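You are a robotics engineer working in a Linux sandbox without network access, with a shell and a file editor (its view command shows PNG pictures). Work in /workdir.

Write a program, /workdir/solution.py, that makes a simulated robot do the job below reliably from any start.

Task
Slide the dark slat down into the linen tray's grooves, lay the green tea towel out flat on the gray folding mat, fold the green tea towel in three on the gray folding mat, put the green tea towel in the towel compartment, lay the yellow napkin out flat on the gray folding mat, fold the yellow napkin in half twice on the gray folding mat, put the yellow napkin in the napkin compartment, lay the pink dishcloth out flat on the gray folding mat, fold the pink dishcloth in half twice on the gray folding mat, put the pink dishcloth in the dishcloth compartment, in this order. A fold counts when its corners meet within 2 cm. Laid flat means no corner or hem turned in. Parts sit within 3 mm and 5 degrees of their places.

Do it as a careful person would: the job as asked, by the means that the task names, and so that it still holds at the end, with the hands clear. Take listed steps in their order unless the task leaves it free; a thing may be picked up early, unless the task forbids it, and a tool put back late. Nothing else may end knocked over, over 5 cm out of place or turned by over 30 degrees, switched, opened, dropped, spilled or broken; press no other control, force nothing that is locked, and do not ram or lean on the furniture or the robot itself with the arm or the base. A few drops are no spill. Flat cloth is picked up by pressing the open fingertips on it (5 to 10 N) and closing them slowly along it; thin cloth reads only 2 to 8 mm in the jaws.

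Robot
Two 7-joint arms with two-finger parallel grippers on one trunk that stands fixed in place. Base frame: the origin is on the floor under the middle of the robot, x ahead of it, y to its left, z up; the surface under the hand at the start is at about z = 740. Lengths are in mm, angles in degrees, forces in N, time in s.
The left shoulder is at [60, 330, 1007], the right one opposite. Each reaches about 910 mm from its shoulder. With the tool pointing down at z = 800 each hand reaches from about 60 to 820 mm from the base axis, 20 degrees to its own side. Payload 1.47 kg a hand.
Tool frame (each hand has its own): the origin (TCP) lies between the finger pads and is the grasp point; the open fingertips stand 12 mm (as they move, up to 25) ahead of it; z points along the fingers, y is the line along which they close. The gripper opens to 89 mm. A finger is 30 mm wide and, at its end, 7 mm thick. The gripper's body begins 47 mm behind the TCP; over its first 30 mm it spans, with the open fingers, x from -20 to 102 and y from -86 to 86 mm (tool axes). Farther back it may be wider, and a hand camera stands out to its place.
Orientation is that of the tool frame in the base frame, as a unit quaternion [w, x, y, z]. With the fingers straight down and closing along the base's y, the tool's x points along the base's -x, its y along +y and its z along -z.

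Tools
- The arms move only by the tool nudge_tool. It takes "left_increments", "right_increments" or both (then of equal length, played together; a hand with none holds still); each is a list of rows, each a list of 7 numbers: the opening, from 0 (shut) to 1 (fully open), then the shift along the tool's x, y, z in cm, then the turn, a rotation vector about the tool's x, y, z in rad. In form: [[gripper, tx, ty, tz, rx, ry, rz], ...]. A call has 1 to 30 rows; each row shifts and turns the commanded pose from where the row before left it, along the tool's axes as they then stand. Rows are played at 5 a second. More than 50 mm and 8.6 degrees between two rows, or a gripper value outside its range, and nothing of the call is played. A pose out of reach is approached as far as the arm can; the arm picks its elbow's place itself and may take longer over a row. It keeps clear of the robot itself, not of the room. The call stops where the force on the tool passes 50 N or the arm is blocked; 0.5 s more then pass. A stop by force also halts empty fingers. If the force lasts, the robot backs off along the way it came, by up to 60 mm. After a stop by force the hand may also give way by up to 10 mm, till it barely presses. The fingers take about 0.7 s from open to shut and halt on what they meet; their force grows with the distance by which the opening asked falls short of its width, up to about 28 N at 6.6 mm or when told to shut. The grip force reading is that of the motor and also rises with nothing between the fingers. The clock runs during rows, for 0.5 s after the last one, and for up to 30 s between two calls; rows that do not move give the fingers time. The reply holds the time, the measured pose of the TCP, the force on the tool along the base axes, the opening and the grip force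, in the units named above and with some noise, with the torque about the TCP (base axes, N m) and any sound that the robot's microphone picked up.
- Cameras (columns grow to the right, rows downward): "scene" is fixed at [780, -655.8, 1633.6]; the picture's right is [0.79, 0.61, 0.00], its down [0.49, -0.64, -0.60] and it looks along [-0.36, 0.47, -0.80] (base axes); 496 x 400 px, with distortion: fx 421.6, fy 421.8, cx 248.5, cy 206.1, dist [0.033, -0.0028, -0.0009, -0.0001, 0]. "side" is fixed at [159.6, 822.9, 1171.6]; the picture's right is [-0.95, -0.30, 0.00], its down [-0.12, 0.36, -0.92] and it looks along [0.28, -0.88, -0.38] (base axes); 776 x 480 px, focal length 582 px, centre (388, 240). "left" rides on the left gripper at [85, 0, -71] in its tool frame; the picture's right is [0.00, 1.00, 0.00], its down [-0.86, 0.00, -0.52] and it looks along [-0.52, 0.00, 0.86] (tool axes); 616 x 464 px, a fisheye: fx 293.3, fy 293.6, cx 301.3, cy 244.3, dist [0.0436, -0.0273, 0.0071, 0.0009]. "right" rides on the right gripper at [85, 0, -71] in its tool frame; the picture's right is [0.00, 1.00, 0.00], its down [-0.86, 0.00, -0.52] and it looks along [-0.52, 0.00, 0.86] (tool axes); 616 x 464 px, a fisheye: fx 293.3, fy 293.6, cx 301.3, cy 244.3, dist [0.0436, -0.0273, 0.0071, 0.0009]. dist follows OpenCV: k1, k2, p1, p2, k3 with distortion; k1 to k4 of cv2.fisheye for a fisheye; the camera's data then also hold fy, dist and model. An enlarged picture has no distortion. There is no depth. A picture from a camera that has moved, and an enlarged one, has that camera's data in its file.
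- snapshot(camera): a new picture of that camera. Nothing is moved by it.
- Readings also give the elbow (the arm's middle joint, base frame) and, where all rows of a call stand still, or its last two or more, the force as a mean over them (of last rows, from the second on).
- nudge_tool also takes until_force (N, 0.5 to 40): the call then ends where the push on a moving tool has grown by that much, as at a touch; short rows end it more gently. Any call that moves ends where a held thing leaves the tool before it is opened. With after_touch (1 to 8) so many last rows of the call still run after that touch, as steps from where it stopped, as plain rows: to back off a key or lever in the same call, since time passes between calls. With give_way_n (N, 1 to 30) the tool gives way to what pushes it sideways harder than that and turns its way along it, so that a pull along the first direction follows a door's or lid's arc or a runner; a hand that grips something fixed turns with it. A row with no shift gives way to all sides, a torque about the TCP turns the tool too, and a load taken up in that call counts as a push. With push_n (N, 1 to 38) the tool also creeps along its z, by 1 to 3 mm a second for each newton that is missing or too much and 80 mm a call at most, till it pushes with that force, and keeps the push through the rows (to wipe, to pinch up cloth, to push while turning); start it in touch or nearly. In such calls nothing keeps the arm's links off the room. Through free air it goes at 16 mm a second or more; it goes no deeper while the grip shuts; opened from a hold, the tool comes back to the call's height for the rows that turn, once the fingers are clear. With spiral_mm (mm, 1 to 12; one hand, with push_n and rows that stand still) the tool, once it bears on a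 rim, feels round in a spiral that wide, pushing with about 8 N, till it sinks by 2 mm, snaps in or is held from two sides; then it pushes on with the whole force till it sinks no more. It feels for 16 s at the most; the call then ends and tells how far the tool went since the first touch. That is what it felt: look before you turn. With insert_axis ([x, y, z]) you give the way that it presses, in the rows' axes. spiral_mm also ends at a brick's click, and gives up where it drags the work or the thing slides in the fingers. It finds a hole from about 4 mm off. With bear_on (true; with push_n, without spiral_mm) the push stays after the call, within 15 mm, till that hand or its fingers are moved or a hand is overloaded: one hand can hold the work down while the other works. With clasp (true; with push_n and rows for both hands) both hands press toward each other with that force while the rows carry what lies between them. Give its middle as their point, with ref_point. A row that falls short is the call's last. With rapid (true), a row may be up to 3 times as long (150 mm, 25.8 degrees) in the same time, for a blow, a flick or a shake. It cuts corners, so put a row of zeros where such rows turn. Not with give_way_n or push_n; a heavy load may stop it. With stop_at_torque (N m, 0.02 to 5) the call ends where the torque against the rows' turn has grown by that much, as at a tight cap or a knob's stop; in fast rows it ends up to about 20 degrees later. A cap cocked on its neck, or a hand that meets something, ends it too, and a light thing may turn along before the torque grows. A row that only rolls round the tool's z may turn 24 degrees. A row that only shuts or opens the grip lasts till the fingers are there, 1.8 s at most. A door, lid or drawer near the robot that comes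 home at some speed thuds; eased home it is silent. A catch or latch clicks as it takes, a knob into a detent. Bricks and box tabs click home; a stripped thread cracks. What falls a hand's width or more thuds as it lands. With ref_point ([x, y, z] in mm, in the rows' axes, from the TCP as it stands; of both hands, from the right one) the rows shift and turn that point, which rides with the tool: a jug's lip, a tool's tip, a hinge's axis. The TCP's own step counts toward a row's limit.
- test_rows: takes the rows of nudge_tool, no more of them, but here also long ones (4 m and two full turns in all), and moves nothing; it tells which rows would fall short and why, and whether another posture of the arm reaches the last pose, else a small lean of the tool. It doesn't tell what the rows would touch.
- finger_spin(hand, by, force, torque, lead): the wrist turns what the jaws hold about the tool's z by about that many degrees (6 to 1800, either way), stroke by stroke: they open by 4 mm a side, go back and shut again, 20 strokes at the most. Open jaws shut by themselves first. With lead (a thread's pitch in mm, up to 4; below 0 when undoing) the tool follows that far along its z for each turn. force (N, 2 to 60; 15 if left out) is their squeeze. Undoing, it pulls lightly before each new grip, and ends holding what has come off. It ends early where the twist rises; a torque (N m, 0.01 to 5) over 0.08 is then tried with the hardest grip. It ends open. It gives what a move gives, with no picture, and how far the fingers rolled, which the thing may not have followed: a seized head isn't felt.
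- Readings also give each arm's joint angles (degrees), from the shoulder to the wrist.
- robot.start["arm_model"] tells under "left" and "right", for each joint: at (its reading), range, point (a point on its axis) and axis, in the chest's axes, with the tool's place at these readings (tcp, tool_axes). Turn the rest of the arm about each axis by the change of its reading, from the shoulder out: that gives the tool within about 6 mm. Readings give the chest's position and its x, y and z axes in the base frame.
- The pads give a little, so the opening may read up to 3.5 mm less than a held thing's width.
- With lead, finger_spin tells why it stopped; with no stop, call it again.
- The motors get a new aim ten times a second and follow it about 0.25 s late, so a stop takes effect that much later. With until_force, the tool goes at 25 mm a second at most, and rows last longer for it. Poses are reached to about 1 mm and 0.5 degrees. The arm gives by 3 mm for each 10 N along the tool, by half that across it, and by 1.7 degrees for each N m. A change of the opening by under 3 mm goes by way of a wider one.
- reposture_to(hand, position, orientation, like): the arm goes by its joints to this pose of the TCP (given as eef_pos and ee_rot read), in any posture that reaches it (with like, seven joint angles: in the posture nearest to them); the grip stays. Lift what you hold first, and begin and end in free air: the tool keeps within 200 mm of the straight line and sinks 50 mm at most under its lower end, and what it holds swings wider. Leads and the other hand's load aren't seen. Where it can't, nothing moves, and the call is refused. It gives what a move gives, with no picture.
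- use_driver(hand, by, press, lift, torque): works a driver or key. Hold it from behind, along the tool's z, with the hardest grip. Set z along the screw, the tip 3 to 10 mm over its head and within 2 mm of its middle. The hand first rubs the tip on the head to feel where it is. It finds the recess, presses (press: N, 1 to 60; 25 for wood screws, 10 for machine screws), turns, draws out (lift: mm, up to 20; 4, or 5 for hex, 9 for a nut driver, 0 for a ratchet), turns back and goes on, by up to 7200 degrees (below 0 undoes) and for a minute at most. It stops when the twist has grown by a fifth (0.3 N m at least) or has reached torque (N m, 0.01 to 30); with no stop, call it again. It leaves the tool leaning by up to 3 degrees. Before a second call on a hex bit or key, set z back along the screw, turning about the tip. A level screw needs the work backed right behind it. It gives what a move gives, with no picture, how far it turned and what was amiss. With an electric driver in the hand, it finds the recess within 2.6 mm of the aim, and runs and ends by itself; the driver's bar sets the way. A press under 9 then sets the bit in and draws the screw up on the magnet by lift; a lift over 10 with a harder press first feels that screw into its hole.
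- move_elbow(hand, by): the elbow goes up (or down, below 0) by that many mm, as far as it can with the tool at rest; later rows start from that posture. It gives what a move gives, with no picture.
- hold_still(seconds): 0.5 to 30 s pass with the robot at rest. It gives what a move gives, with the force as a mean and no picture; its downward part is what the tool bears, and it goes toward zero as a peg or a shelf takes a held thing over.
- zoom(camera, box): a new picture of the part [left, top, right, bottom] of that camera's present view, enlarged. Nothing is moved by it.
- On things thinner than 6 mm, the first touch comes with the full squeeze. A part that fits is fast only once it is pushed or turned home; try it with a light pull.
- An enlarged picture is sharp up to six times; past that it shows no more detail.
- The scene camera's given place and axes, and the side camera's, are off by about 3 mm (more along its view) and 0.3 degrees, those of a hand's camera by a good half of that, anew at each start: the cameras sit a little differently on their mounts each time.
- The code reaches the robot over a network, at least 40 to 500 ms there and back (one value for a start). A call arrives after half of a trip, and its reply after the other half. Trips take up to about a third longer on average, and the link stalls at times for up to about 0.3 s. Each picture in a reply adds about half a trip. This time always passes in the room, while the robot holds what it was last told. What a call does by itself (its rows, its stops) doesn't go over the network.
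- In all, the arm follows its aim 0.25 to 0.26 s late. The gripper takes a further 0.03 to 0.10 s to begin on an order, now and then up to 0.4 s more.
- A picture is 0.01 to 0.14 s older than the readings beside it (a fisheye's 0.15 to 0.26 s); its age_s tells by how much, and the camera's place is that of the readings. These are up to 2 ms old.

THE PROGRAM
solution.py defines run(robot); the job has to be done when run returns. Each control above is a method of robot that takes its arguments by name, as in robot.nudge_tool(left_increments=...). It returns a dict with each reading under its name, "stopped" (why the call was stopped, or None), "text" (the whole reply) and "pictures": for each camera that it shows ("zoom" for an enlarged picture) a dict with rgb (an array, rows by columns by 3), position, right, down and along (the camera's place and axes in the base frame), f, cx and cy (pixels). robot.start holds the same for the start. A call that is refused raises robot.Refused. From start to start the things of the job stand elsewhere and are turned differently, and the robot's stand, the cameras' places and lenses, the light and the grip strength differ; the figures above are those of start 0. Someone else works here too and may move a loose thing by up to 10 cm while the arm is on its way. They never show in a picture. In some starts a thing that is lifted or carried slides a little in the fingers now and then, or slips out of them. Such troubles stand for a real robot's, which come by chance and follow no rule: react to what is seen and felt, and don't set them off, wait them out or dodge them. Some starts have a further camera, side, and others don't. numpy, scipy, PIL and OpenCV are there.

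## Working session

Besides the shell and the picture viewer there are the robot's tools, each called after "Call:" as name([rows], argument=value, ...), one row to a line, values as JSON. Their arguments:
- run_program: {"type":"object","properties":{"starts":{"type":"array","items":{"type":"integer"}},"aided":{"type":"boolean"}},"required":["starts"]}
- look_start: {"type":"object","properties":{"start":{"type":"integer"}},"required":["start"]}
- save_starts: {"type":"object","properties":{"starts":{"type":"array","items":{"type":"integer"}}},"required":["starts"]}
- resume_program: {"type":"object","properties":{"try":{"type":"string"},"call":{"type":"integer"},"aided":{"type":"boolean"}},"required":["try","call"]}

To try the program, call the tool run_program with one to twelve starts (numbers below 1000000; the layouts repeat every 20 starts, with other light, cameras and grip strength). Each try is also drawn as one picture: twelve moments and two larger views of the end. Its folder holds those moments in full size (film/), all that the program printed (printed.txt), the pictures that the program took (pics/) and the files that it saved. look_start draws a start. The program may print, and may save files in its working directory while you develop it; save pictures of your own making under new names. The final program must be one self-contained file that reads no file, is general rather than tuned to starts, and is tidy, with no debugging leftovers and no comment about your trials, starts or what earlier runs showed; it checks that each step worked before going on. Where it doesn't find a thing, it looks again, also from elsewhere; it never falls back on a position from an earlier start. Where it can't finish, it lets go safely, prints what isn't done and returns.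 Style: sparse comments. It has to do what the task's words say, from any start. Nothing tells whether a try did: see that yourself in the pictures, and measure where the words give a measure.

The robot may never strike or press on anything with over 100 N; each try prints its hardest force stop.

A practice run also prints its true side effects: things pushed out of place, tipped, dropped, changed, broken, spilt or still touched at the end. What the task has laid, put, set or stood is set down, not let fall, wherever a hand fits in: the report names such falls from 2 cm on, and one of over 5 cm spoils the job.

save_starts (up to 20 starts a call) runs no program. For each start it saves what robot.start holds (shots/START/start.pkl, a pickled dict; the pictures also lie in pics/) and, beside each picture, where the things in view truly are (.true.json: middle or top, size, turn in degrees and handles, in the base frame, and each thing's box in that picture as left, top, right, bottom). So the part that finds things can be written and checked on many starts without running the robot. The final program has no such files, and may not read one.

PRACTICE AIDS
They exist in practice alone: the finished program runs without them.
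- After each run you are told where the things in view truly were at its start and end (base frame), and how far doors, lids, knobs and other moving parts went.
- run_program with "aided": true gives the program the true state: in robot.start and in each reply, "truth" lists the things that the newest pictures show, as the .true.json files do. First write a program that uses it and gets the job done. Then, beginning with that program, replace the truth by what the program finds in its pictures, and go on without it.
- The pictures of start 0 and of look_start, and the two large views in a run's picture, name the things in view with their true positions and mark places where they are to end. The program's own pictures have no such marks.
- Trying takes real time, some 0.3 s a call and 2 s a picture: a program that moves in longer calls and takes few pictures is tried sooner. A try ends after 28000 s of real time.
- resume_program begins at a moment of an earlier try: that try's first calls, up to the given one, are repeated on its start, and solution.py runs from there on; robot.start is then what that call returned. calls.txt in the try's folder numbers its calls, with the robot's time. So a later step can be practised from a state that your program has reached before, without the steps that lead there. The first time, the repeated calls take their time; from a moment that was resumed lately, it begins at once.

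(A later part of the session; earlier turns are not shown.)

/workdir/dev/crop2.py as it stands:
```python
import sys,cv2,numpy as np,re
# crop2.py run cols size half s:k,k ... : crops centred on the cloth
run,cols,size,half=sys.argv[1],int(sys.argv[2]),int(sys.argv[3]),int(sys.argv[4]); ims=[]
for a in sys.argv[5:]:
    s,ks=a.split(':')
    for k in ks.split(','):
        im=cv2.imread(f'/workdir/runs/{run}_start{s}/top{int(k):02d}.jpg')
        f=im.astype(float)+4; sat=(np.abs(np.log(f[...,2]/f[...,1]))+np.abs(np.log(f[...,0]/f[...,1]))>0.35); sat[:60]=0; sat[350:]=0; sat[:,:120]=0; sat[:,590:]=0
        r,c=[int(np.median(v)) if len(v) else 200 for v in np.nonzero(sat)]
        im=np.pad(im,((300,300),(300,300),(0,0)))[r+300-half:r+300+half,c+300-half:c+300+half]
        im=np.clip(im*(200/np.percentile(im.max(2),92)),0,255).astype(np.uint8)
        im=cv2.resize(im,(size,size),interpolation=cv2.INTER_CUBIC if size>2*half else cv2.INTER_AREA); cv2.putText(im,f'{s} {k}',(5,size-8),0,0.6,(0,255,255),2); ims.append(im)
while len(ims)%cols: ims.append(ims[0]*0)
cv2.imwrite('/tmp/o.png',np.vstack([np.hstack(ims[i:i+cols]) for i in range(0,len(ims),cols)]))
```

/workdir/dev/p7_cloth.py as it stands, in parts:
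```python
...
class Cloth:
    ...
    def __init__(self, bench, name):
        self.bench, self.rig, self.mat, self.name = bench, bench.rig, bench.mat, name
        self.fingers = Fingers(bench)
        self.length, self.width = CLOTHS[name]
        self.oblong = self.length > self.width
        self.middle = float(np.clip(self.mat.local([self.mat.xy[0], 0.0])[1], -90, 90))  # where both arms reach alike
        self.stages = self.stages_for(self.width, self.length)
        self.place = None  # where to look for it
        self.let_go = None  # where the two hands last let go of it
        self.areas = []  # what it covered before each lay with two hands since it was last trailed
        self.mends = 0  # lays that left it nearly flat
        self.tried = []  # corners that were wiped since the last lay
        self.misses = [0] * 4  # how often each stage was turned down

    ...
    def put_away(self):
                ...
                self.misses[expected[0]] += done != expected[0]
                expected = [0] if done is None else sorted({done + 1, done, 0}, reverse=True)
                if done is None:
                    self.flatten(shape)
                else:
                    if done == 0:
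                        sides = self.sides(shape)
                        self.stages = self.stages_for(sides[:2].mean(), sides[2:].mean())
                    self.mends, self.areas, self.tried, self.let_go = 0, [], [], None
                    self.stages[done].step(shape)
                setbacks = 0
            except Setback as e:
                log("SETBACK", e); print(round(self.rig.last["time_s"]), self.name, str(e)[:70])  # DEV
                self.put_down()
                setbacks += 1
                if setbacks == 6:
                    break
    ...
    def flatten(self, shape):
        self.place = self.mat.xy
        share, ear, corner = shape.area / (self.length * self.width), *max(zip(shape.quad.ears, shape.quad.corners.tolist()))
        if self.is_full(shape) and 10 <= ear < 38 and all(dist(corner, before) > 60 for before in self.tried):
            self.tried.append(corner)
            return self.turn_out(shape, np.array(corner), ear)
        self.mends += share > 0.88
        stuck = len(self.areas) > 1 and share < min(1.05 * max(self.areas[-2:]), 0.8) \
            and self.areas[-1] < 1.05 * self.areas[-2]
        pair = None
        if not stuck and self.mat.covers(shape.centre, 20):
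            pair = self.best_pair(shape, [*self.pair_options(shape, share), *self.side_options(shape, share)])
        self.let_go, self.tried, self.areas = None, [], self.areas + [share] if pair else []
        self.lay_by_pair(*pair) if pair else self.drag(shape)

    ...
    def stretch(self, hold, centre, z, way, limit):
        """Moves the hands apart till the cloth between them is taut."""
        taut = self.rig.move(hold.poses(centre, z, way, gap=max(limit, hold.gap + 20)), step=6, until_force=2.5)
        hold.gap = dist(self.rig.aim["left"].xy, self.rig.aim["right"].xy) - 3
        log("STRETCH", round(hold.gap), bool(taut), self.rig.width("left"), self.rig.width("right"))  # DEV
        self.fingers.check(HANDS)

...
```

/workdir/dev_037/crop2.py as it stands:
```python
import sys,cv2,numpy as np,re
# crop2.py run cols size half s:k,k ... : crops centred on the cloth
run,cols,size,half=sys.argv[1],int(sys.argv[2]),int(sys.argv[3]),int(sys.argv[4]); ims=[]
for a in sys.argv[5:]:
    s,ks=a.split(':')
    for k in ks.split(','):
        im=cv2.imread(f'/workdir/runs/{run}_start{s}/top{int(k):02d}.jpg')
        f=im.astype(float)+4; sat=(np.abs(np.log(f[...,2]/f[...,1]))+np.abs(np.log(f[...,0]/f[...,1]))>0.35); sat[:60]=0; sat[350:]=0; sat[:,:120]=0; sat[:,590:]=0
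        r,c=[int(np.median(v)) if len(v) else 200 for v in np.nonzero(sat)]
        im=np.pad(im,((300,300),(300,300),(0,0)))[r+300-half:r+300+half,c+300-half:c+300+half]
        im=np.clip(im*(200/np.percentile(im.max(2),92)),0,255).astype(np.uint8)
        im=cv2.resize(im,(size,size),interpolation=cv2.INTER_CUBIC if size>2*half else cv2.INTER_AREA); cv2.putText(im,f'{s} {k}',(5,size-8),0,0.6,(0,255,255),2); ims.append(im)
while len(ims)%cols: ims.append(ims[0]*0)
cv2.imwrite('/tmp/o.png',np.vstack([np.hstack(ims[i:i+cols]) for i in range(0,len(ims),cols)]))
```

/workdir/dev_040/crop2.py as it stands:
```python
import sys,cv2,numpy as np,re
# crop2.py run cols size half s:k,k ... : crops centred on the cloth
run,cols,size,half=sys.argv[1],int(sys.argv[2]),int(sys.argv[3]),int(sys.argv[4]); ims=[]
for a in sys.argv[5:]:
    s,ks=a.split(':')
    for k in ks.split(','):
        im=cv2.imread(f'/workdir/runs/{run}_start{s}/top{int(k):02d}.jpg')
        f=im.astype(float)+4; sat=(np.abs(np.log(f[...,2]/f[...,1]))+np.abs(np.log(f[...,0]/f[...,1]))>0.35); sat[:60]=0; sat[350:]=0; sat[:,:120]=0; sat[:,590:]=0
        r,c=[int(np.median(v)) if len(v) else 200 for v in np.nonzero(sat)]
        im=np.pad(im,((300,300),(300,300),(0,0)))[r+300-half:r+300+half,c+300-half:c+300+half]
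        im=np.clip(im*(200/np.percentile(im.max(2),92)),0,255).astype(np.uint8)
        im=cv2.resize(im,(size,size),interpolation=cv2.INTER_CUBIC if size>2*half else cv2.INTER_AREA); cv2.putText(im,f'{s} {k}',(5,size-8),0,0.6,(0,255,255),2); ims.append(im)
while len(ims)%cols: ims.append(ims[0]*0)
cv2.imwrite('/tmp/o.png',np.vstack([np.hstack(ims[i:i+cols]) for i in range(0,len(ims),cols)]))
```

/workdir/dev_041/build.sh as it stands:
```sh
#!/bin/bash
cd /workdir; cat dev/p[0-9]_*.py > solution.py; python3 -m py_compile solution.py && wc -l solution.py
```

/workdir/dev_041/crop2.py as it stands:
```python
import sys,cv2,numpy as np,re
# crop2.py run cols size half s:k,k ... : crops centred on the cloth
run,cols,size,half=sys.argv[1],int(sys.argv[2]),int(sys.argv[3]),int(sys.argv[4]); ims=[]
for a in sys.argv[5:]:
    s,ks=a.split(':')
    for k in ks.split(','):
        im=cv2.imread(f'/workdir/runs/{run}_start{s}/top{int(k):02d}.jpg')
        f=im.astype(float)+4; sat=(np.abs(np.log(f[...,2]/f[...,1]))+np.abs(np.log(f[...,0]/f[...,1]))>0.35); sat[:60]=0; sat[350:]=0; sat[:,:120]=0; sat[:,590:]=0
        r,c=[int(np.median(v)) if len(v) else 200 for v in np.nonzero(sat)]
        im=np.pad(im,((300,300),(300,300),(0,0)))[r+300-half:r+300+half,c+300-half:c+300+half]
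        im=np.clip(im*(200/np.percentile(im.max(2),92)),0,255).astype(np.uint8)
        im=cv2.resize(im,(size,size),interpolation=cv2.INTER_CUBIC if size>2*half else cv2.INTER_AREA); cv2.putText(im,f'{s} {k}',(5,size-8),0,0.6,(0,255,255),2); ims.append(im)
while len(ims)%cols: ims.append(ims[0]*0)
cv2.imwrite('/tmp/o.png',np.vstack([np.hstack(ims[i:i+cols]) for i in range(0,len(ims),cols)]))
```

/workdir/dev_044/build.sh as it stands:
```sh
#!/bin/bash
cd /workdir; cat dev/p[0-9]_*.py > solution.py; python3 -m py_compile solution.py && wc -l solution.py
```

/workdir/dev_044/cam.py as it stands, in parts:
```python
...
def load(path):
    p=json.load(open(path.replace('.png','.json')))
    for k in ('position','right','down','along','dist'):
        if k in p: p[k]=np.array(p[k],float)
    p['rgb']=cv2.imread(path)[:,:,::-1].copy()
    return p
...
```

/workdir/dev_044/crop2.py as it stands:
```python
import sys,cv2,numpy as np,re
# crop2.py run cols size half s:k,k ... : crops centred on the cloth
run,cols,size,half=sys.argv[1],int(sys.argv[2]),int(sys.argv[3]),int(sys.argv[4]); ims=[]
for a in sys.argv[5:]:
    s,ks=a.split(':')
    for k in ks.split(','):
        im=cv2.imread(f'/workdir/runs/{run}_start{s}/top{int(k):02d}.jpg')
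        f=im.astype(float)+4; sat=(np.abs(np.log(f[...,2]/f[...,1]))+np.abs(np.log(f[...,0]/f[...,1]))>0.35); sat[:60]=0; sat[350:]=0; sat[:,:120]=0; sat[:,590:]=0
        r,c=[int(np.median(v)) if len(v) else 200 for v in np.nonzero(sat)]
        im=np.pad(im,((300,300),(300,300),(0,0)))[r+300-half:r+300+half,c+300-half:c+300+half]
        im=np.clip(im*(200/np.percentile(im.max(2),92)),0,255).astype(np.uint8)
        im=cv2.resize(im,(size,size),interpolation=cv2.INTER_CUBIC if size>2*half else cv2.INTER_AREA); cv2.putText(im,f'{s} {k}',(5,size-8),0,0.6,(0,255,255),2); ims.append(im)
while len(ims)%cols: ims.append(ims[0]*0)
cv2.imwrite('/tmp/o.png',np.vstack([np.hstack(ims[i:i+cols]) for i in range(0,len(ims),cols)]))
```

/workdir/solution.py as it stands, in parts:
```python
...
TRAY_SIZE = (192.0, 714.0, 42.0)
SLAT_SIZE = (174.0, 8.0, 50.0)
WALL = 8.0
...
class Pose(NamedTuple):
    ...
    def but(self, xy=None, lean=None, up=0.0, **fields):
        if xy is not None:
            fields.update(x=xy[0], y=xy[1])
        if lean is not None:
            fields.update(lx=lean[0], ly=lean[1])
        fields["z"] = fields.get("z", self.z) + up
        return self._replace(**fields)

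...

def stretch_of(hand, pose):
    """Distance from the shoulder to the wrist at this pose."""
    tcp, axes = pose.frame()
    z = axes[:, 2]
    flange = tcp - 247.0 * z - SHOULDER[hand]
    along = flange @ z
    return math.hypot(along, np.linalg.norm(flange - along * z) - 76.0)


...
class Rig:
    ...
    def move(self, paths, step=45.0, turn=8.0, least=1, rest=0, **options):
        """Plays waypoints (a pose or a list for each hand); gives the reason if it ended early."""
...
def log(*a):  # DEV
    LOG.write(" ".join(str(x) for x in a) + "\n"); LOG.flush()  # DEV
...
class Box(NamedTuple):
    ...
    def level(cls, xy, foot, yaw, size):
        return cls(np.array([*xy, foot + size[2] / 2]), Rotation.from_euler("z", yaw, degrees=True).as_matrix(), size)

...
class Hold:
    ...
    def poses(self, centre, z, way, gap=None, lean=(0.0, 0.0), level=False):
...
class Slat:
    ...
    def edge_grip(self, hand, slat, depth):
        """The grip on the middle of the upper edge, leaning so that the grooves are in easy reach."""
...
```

View /tmp/o.png

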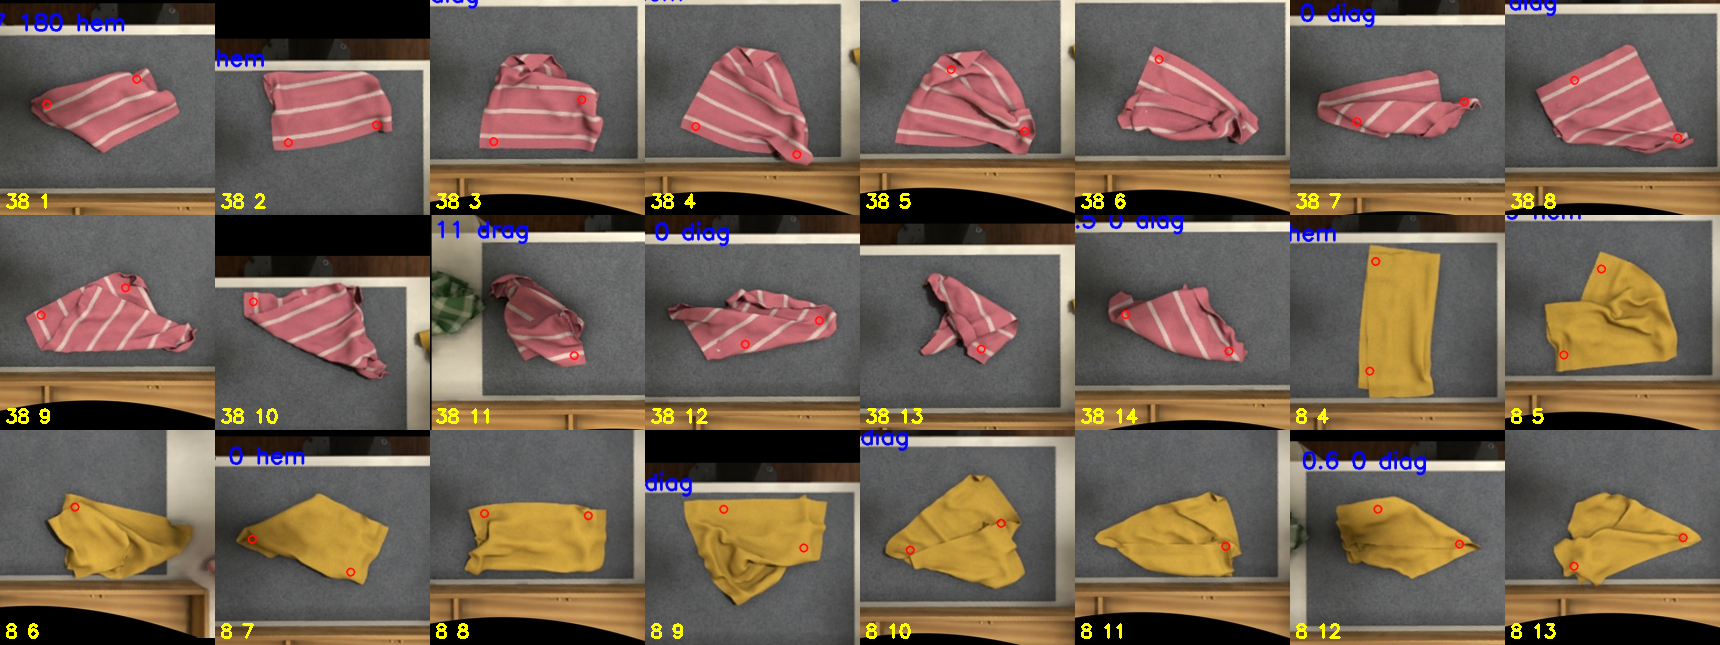

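```bash
cd /workdir && python3 dev/crop2.py 044 4 430 150 38:2,3,4,5,6,7,8,9,10,12,13,14; grep -E "^(PINCH|STRETCH|SAVE|SETBACK)" runs/044_start38/log.txt | cut -c1-100 | tr '\n' ' '
```

```text
SAVE 0 drag PINCH [('left', 3.0)] SAVE 1 0.7 180 hem PINCH [('left', 3.0), ('right', 3.6)] STRETCH 166 True 2.9 2.4 SAVE 2 1.5 0 hem PINCH [('left', 6.0), ('right', 3.1)] STRETCH 160 True 3.7 2.5 SAVE 3 0.4 0 diag PINCH [('left', 5.2), ('right', 2.4)] STRETCH 164 True 4.8 2.4 SAVE 4 1.1 0 hem PINCH [('left', 3.6), ('right', 2.1)] STRETCH 191 True 3.6 2.9 SAVE 5 0.5 0 diag PINCH [('left', 2.9), ('right', 3.2)] STRETCH 179 True 2.9 3.2 SAVE 6 drag PINCH [('left', 2.4)] SAVE 7 0.6 0 diag PINCH [('left', 3.6), ('right', 2.5)] STRETCH 196 True 3.6 2.8 SAVE 8 0.7 0 diag PINCH [('left', 2.9), ('right', 2.3)] STRETCH 212 True 2.9 2.3 SAVE 9 0.8 180 hem PINCH [('left', 0.1), ('right', 1.9)] PINCH [('left', 3.9)] STRETCH 158 True 3.9 2.2 SAVE 10 drag PINCH [('right', 1.7)] SETBACK stopped in row 13 (right hand): the held thing left the tool; the commanded pose is now the  SAVE 11 drag PINCH [('right', 2.5)] SAVE 12 0.5 0 diag PINCH [('left', 1.5), ('right', 1.8)] STRETCH 173 True 0.0 1.8 SETBACK the cloth slipped out SAVE 13 drag PINCH [('left', 2.8)] SAVE 14 0.5 0 diag PINCH [('left', 2.6), ('right', 3.6)] STRETCH 207 True 2.6 3.2 
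```

View /tmp/o.png

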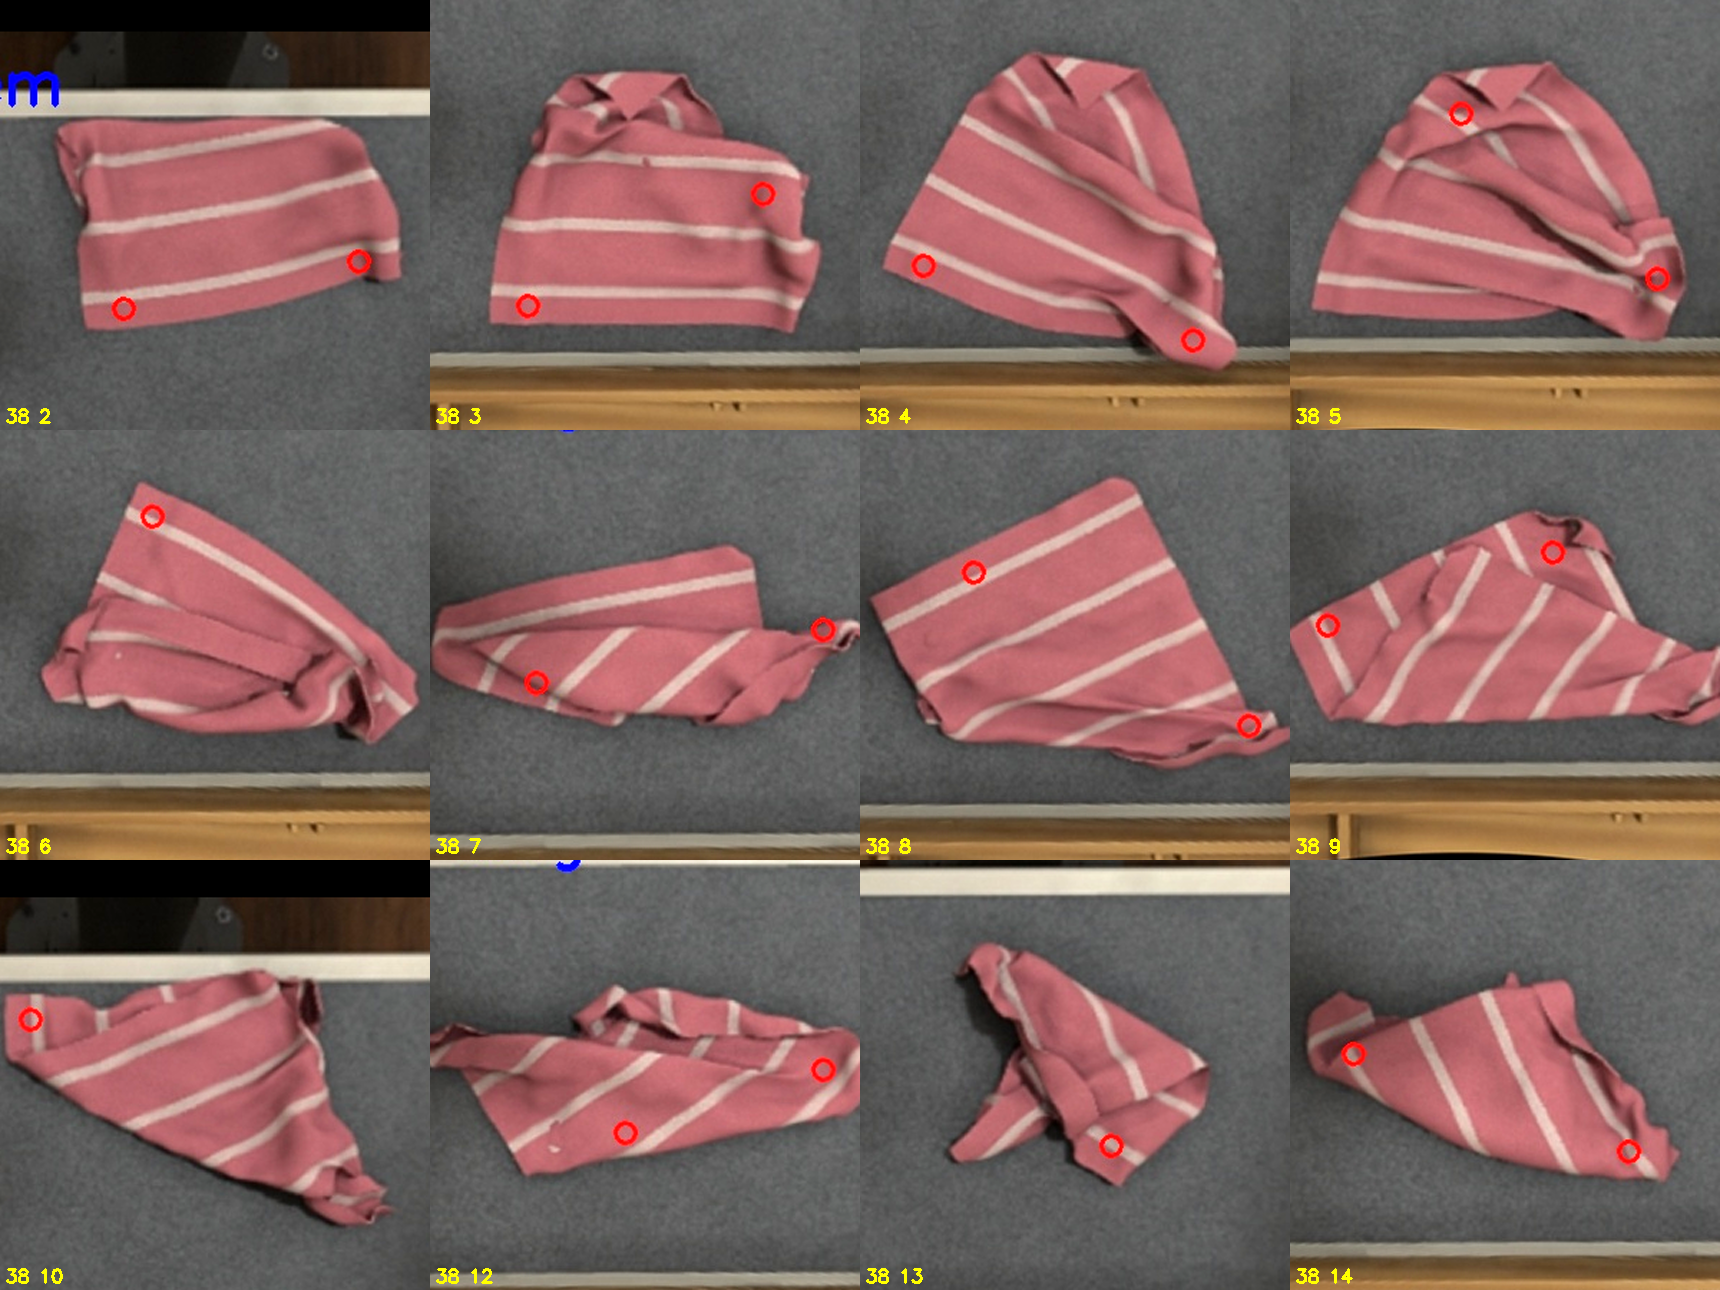

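```bash
cd /workdir && python3 - <<'E'
def sub(path, old, new, n=1):
    s=open(path).read(); assert s.count(old)==n, (path, old[:50], s.count(old)); open(path,'w').write(s.replace(old,new))
p='dev/p7_cloth.py'
sub(p,'''        self.mends = 0  # lays that left it nearly flat
''','''        self.lays = self.mends = 0  # lays since it was last flat, and those of them that left it nearly flat
''')
sub(p,'self.mends, self.areas, self.tried, self.let_go = 0, [], [], None','self.lays, self.mends, self.areas, self.tried, self.let_go = 0, 0, [], [], None')
sub(p,'''        self.mends += share > 0.88
''','''        self.lays, self.mends = self.lays + 1, self.mends + (share > 0.88)
''')
sub(p,'''        """Moves the hands apart till the cloth between them is taut."""
        taut = self.rig.move(hold.poses(centre, z, way, gap=max(limit, hold.gap + 20)), step=6, until_force=2.5)
''','''        """Moves the hands apart till the cloth between them is taut; one that will not open is pulled harder."""
        pull = 7 if self.lays > 8 and not self.mends else 2.5
        taut = self.rig.move(hold.poses(centre, z, way, gap=max(limit, hold.gap + 20)), step=6, until_force=pull)
''')
sub(p,'log("STRETCH", round(hold.gap), bool(taut),','log("STRETCH", round(hold.gap), pull, bool(taut),')
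E
bash dev/build.sh; python3 dev/t.py 0 45 2>&1 | grep -v "done" | cut -c1-200; sed -n '/def put_away/,/def keep_stowed/p' solution.py
```

```text
1779 solution.py
== 0 green 165 6 7 ['drag', 'drag', '2.2 0 hem', 'crease', 'crease', 'edge 8', 'STOWED']
== 1 yellow 189 8 9 ['drag', '0.7 180 hem', '2.0 0 hem', 'crease', 'crease', 'edge 16', 'iron', 'edge 131', 'STOWED']
== 2 pink 195 8 9 ['drag', '2.0 0 hem', '2.0 0 hem', 'crease', 'crease', 'edge 18', 'iron', 'edge 131', 'STOWED']
== 3 green 166 6 7 ['drag', '0.5 0 diag', '2.2 0 hem', '2.1 180 hem', 'crease', 'edge 8', 'STOWED']
== 4 yellow 189 8 9 ['drag', '1.9 180 hem', '1.9 0 hem', 'crease', 'crease', 'edge 16', 'iron', 'edge 131', 'STOWED']
== 5 pink 193 8 9 ['drag', '0.6 180 hem', '1.9 0 hem', 'crease', 'crease', 'edge 17', 'iron', 'edge 130', 'STOWED']
== 6 green 244 9 10 ['drag', 'drag', 'drag', 'drag', 'drag', '2.2 0 hem', '2.1 180 hem', 'crease', 'edge 8', 'STOWED']
== 7 yellow 255 11 12 ['drag', '0.7 180 hem', '0.6 180 hem', 'drag', 'drag', '2.0 0 hem', 'crease', 'crease', 'edge 16', 'iron', 'edge 132', 'STOWED']
== 8 pink 269 11 12 ['drag', '2.0 0 hem', 'drag', 'drag', 'drag', '2.0 0 hem', '2.2 0 hem', 'crease', 'edge 18', 'iron', 'edge 130', 'STOWED']
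== 9 green 238 9 10 ['drag', '0.5 0 diag', 'drag', '0.4 0 diag', 'drag', '2.2 0 hem', '2.1 180 hem', 'crease', 'edge 8', 'STOWED']
== 10 yellow 257 11 12 ['drag', '1.9 0 hem', '1.4 180 hem', 'drag', 'drag', '1.9 0 hem', 'crease', 'crease', 'edge 16', 'iron', 'edge 131', 'STOWED']
== 11 pink 265 11 12 ['drag', '0.6 180 hem', 'drag', 'drag', '0.3 180 hem', '1.9 0 hem', 'crease', 'crease', 'edge 17', 'iron', 'edge 130', 'STOWED']
== 12 green 243 9 10 ['drag', 'drag', 'drag', 'drag', 'drag', '2.2 0 hem', 'crease', 'crease', 'edge 8', 'STOWED']
== 13 yellow 258 11 12 ['drag', '0.7 180 hem', '0.7 180 hem', 'drag', '1.4 0 hem', '2.0 0 hem', 'crease', 'crease', 'edge 16', 'iron', 'edge 131', 'STOWED']
== 14 pink 263 11 12 ['drag', '1.8 0 hem', '1.3 180 hem', 'drag', '0.8 0 hem', '2.0 0 hem', 'crease', 'crease', 'edge 18', 'iron', 'edge 130', 'STOWED']
== 15 green 237 9 10 ['drag', '0.5 0 diag', '0.5 0 diag', 'drag', 'drag', '2.2 0 hem', 'crease', 'crease', 'edge 7', 'STOWED']
== 16 yellow 257 11 12 ['drag', '1.9 0 hem', '0.7 0 hem', 'drag', '0.6 0 diag', '2.0 0 hem', 'crease', 'crease', 'edge 16', 'iron', 'edge 131', 'STOWED']
== 17 pink 261 11 12 ['drag', '0.6 180 hem', 'drag', '0.5 0 diag', '0.6 0 diag', '1.9 0 hem', 'crease', 'crease', 'edge 18', 'iron', 'edge 130', 'STOWED']
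== 18 green 249 9 10 ['drag', 'drag', 'drag', 'drag', 'drag', '2.2 0 hem', '2.2 0 hem', 'crease', 'edge 8', 'STOWED']
== 19 yellow 254 11 12 ['drag', '0.7 180 hem', '0.6 0 diag', 'drag', 'drag', '1.9 0 hem', 'crease', 'crease', 'edge 16', 'iron', 'edge 132', 'STOWED']
== 20 pink 266 11 12 ['drag', '2.0 0 hem', 'drag', 'drag', '0.5 180 hem', '2.0 0 hem', 'crease', 'crease', 'edge 18', 'iron', 'edge 130', 'STOWED']
== 21 green 233 9 10 ['drag', '0.5 0 diag', 'drag', 'drag', 'drag', '2.2 0 hem', 'crease', 'crease', 'edge 8', 'STOWED']
== 22 yellow 255 11 12 ['drag', '1.8 0 hem', '0.6 180 hem', 'drag', '0.6 0 diag', '2.0 0 hem', 'crease', 'crease', 'edge 15', 'iron', 'edge 130', 'STOWED']
== 23 pink 265 11 12 ['drag', '0.6 180 hem', 'drag', 'drag', '0.6 0 diag', '1.9 0 hem', 'crease', 'crease', 'edge 18', 'iron', 'edge 130', 'STOWED']
== 24 green 236 9 10 ['drag', 'drag', 'drag', 'drag', 'drag', '2.2 0 hem', 'crease', 'crease', 'edge 7', 'STOWED']
== 25 yellow 260 11 12 ['drag', '0.7 180 hem', 'drag', '0.6 0 hem', 'drag', '2.0 0 hem', 'crease', 'crease', 'edge 16', 'iron', 'edge 130', 'STOWED']
== 26 pink 267 11 12 ['drag', '2.0 0 hem', '0.6 0 diag', 'drag', 'drag', '1.9 0 hem', 'crease', 'crease', 'edge 18', 'iron', 'edge 130', 'STOWED']
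== 27 green 235 9 10 ['drag', '0.5 0 diag', 'drag', 'drag', 'drag', '2.2 0 hem', 'crease', 'crease', 'edge 8', 'STOWED']
== 28 yellow 258 11 12 ['drag', '1.8 0 hem', '0.6 0 diag', 'drag', '0.8 180 hem', '1.8 0 hem', 'crease', 'crease', 'edge 16', 'iron', 'edge 130', 'STOWED']
== 29 pink 261 11 12 ['drag', '0.6 180 hem', '0.5 180 hem', 'drag', '0.5 0 diag', '1.9 0 hem', 'crease', 'crease', 'edge 17', 'iron', 'edge 129', 'STOWED']
== 30 green 245 9 10 ['drag', 'drag', 'drag', 'drag', 'drag', '2.2 0 hem', '0.6 0 diag', 'crease', 'edge 8', 'STOWED']
== 31 yellow 258 11 12 ['drag', '0.7 180 hem', 'drag', '0.9 180 hem', '0.6 0 diag', '2.0 0 hem', 'crease', 'crease', 'edge 16', 'iron', 'edge 131', 'STOWED']
== 32 pink 263 11 12 ['drag', '2.0 0 hem', '0.6 0 diag', 'drag', 'drag', '2.0 0 hem', 'crease', 'crease', 'edge 18', 'iron', 'edge 130', 'STOWED']
== 33 green 230 9 10 ['drag', '0.5 0 diag', 'drag', 'drag', 'drag', '2.2 0 hem', 'crease', 'crease', 'edge 8', 'STOWED']
== 34 yellow 257 11 12 ['drag', '1.9 0 hem', '0.7 0 hem', 'drag', '0.5 0 diag', '1.9 0 hem', 'crease', 'crease', 'edge 16', 'iron', 'edge 131', 'STOWED']
== 35 pink 263 11 12 ['drag', '0.6 180 hem', 'drag', 'drag', 'drag', '1.9 0 hem', 'crease', 'crease', 'edge 18', 'iron', 'edge 130', 'STOWED']
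== 36 green 237 9 10 ['drag', 'drag', 'drag', 'drag', 'drag', '2.2 0 hem', 'crease', 'crease', 'edge 7', 'STOWED']
== 37 yellow 256 11 12 ['drag', '0.7 180 hem', '0.4 0 diag', 'drag', '0.4 0 diag', '1.9 0 hem', 'crease', 'crease', 'edge 17', 'iron', 'edge 132', 'STOWED']
== 38 pink 259 11 12 ['drag', '2.0 0 hem', '0.3 180 hem', 'drag', 'drag', '2.0 0 hem', 'crease', 'crease', 'edge 17', 'iron', 'edge 130', 'STOWED']
== 39 green 240 9 10 ['drag', '0.5 0 diag', 'drag', 'drag', 'drag', '2.2 0 hem', '2.2 0 hem', 'crease', 'edge 8', 'STOWED']
== 40 yellow 255 11 12 ['drag', '1.9 180 hem', 'drag', '0.5 0 diag', 'drag', '1.9 0 hem', 'crease', 'crease', 'edge 16', 'iron', 'edge 131', 'STOWED']
== 41 pink 262 11 12 ['drag', '0.6 180 hem', '1.3 0 hem', 'drag', '0.6 0 diag', '2.0 0 hem', 'crease', 'crease', 'edge 18', 'iron', 'edge 131', 'STOWED']
== 42 green 233 9 10 ['drag', 'drag', 'drag', 'drag', 'drag', '2.2 0 hem', 'crease', 'crease', 'edge 8', 'STOWED']
== 43 yellow 260 11 12 ['drag', '0.7 180 hem', '0.6 0 diag', 'drag', 'drag', '1.9 0 hem', 'crease', 'crease', 'edge 16', 'iron', 'edge 132', 'STOWED']
== 44 pink 264 11 12 ['drag', '2.0 0 hem', '1.5 180 hem', 'drag', '0.6 180 hem', '2.0 0 hem', 'crease', 'crease', 'edge 18', 'iron', 'edge 130', 'STOWED']
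    def put_away(self):
        """Works till the cloth lies folded in its compartment; every step is checked and redone if need be."""
        expected, setbacks = [0], 0
        for _ in range(90):
            try:
                shape = self.look()
                done = next((n for n in expected if self.has_reached(shape, n)), None)
                log("STATE", self.name, done, round(self.rig.last["time_s"]))  # DEV
                if done == len(self.stages):
                    self.save("STOWED")  # DEV
                    return True
                if expected[0]: self.close_up(shape)  # DEV
                if self.rig.last["time_s"] > DEV_LIMIT: break  # DEV
                self.misses[expected[0]] += done != expected[0]
                expected = [0] if done is None else sorted({done + 1, done, 0}, reverse=True)
                if done is None:
                    self.flatten(shape)
                else:
                    if done == 0:
                        sides = self.sides(shape)
                        self.stages = self.stages_for(sides[:2].mean(), sides[2:].mean())
                    self.lays, self.mends, self.areas, self.tried, self.let_go = 0, 0, [], [], None
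                    self.stages[done].step(shape)
                setbacks = 0
            except Setback as e:
                log("SETBACK", e); print(round(self.rig.last["time_s"]), self.name, str(e)[:70])  # DEV
                self.put_down()
                setbacks += 1
                if setbacks == 6:
                    break
        return False

    def keep_stowed(self):
```

```bash
cd /workdir && ls dev_016 | head -50 | tr '\n' ' '; for f in p1_rig p4_bench p5_slat; do diff dev_016/$f.py dev/$f.py | grep -v "# DEV" | cut -c1-170; done | head -150; python3 -m pyflakes solution.py 2>/dev/null | head
```

```text
base.py build.sh cam.py corners.py e1.py e2.py e3.py e4.py e5.py e6.py e7.py e8.py job5.py lib.py mock.py mont.py p1_rig.py p2_see.py p3_hold.py p4_bench.py p5_slat.py p6_fingers.py p7_cloth.py p8_run.py qs.py t.py tops.py 115c115
<         elif stretch < 205 and pose.lean @ away > -15:
---
>         elif stretch < 238 and pose.lean @ away > -23:
210c210
<         if abs(self.last[hand + "_joint angles"][2]) < 95:
---
>         if abs(self.last[hand + "_joint angles"][2]) < 42:
32a33,43
>     def withdraw(self):
>         """Opens the hands and takes them up, apart and to their sides, one at a time."""
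>         rig = self.rig
>         rig.move({h: p.but(w=max(p.w, 40), up=3) for h, p in rig.aim.items()}, rest=1)
>         for h in sorted(HANDS, key=lambda h: -rig.aim[h].x):
>             p, gap = rig.aim[h], rig.aim[h].xy - rig.aim[OTHER[h]].xy
>             p = p.but(z=max(p.z, 850))
>             rig.move({h: [p, p.but(xy=p.xy + unit(gap) * np.clip(280 - np.linalg.norm(gap), 0, 70), z=max(p.z, 900))]})
>         for h in sorted(HANDS, key=lambda h: SIDE[h] * rig.aim[h].y + rig.aim[h].x / 2):
>             rig.move({h: self.parked(h)})
> 
129c140
<         return x + max(behind, 0) + ridge @ [15, pose.w / 2 + 12] + TRAY_SIZE[0] / 2 + 5
---
>         return x + max(behind, 0) + ridge @ [15, pose.w / 2 + 25] + TRAY_SIZE[0] / 2 + 5
```

```bash
cd /tmp/mk && python3 - <<'E'
import glob,json,numpy as np
g={}; exec(open('/workdir/solution.py').read(),g)
for s in range(20):
    th=json.load(open(f'/workdir/shots/{s}/pics/000_scene.true.json'))['things']
    t=[x for x in (th if isinstance(th,list) else [dict(v,name=k) for k,v in th.items()]) if 'slat' in x['name'] and 'stand' not in x['name']]
    if s==0: print(t)
    if not t: print(s,'none'); continue
    t=t[0]; c=t.get('middle',t.get('top')); yaw=t['turn'] if np.isscalar(t.get('turn')) else t.get('turn_deg',0)
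    slat=g['Box'].level(c[:2],746,yaw,g['SLAT_SIZE']); grip,_=g['Slat'].edge_grip(None,'right',slat,32)
    print(s,np.round(c),round(yaw),np.round(grip),round(g['stretch_of']('right',grip)),round(g['stretch_of']('right',g['backed'](grip,85))),round(g['stretch_of']('right',grip.but(up=90))))
E
```

```text
[{'name': 'dark slat', 'centre': [469.0, -489.0, 773.0], 'size': [8.0, 174.0, 50.0], 'yaw': -6.0, 'tilt': 0, 'foot_top_z': [748.0, 798.0], 'box': [141, 294, 210, 365]}]Traceback (most recent call last):
  File "<stdin>", line 9, in <module>
TypeError: 'NoneType' object is not subscriptable
```

```bash
cd /tmp/mk && python3 - <<'E'
import glob,json,numpy as np
g={}; exec(open('/workdir/solution.py').read(),g)
for s in range(20):
    th=json.load(open(f'/workdir/shots/{s}/pics/000_scene.true.json'))['things']
    t=[x for x in th if x['name']=='dark slat'][0]; c=t['centre']; yaw=t['yaw']+90
    slat=g['Box'].level(c[:2],748,yaw,g['SLAT_SIZE']); grip,_=g['Slat'].edge_grip(None,'right',slat,32)
    print(s,np.round(c),round(yaw),np.round(grip),round(g['stretch_of']('right',grip)),round(g['stretch_of']('right',g['backed'](grip,85))),round(g['stretch_of']('right',grip.but(up=90))))
E
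```

```text
0 [ 469. -489.  773.] 84 [ 469. -489.  766. -276.   -1.  -12.   30.] 352 365 369
1 [ 500. -452.  773.] 107 [ 500. -452.  766. -253.    4.  -11.   30.] 354 360 369
2 [ 499. -445.  773.] 88 [ 499. -445.  766. -272.   -0.  -12.   30.] 370 383 386
3 [ 469. -459.  773.] 100 [ 469. -459.  766. -260.    2.  -12.   30.] 331 340 347
4 [ 481. -468.  773.] 85 [ 481. -468.  766. -275.   -1.  -12.   30.] 358 372 375
5 [ 477. -496.  773.] 72 [ 477. -496.  766. -288.   -4.  -11.   30.] 374 390 390
6 [ 486. -482.  773.] 108 [ 486. -482.  766. -252.    4.  -11.   30.] 345 350 361
7 [ 476. -466.  773.] 82 [ 476. -466.  766. -278.   -2.  -12.   30.] 356 371 373
8 [ 491. -445.  773.] 82 [ 491. -445.  766. -278.   -2.  -12.   30.] 368 383 384
9 [ 457. -454.  773.] 90 [ 457. -454.  766. -270.    0.  -12.   30.] 327 341 345
10 [ 485. -435.  773.] 89 [ 485. -435.  766. -271.   -0.  -12.   30.] 353 367 370
11 [ 491. -431.  773.] 83 [ 491. -431.  766. -277.   -1.  -12.   30.] 365 381 382
12 [ 479. -466.  773.] 70 [ 479. -466.  766. -110.    4.   11.   30.] 367 384 384
13 [ 498. -494.  773.] 108 [ 498. -494.  766. -252.    4.  -11.   30.] 360 364 374
14 [ 489. -424.  773.] 106 [ 489. -424.  766. -254.    3.  -12.   30.] 340 349 356
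15 [ 489. -475.  773.] 123 [ 489. -475.  766. -237.    7.  -10.   30.] 335 336 350
16 [ 489. -473.  773.] 63 [ 489. -473.  766. -117.    5.   11.   30.] 372 386 388
17 [ 499. -447.  773.] 91 [ 499. -447.  766. -269.    0.  -12.   30.] 367 379 383
18 [ 465. -496.  773.] 94 [ 465. -496.  766. -266.    1.  -12.   30.] 341 350 357
19 [ 493. -455.  773.] 114 [ 493. -455.  766. -246.    5.  -11.   30.] 341 346 357
```

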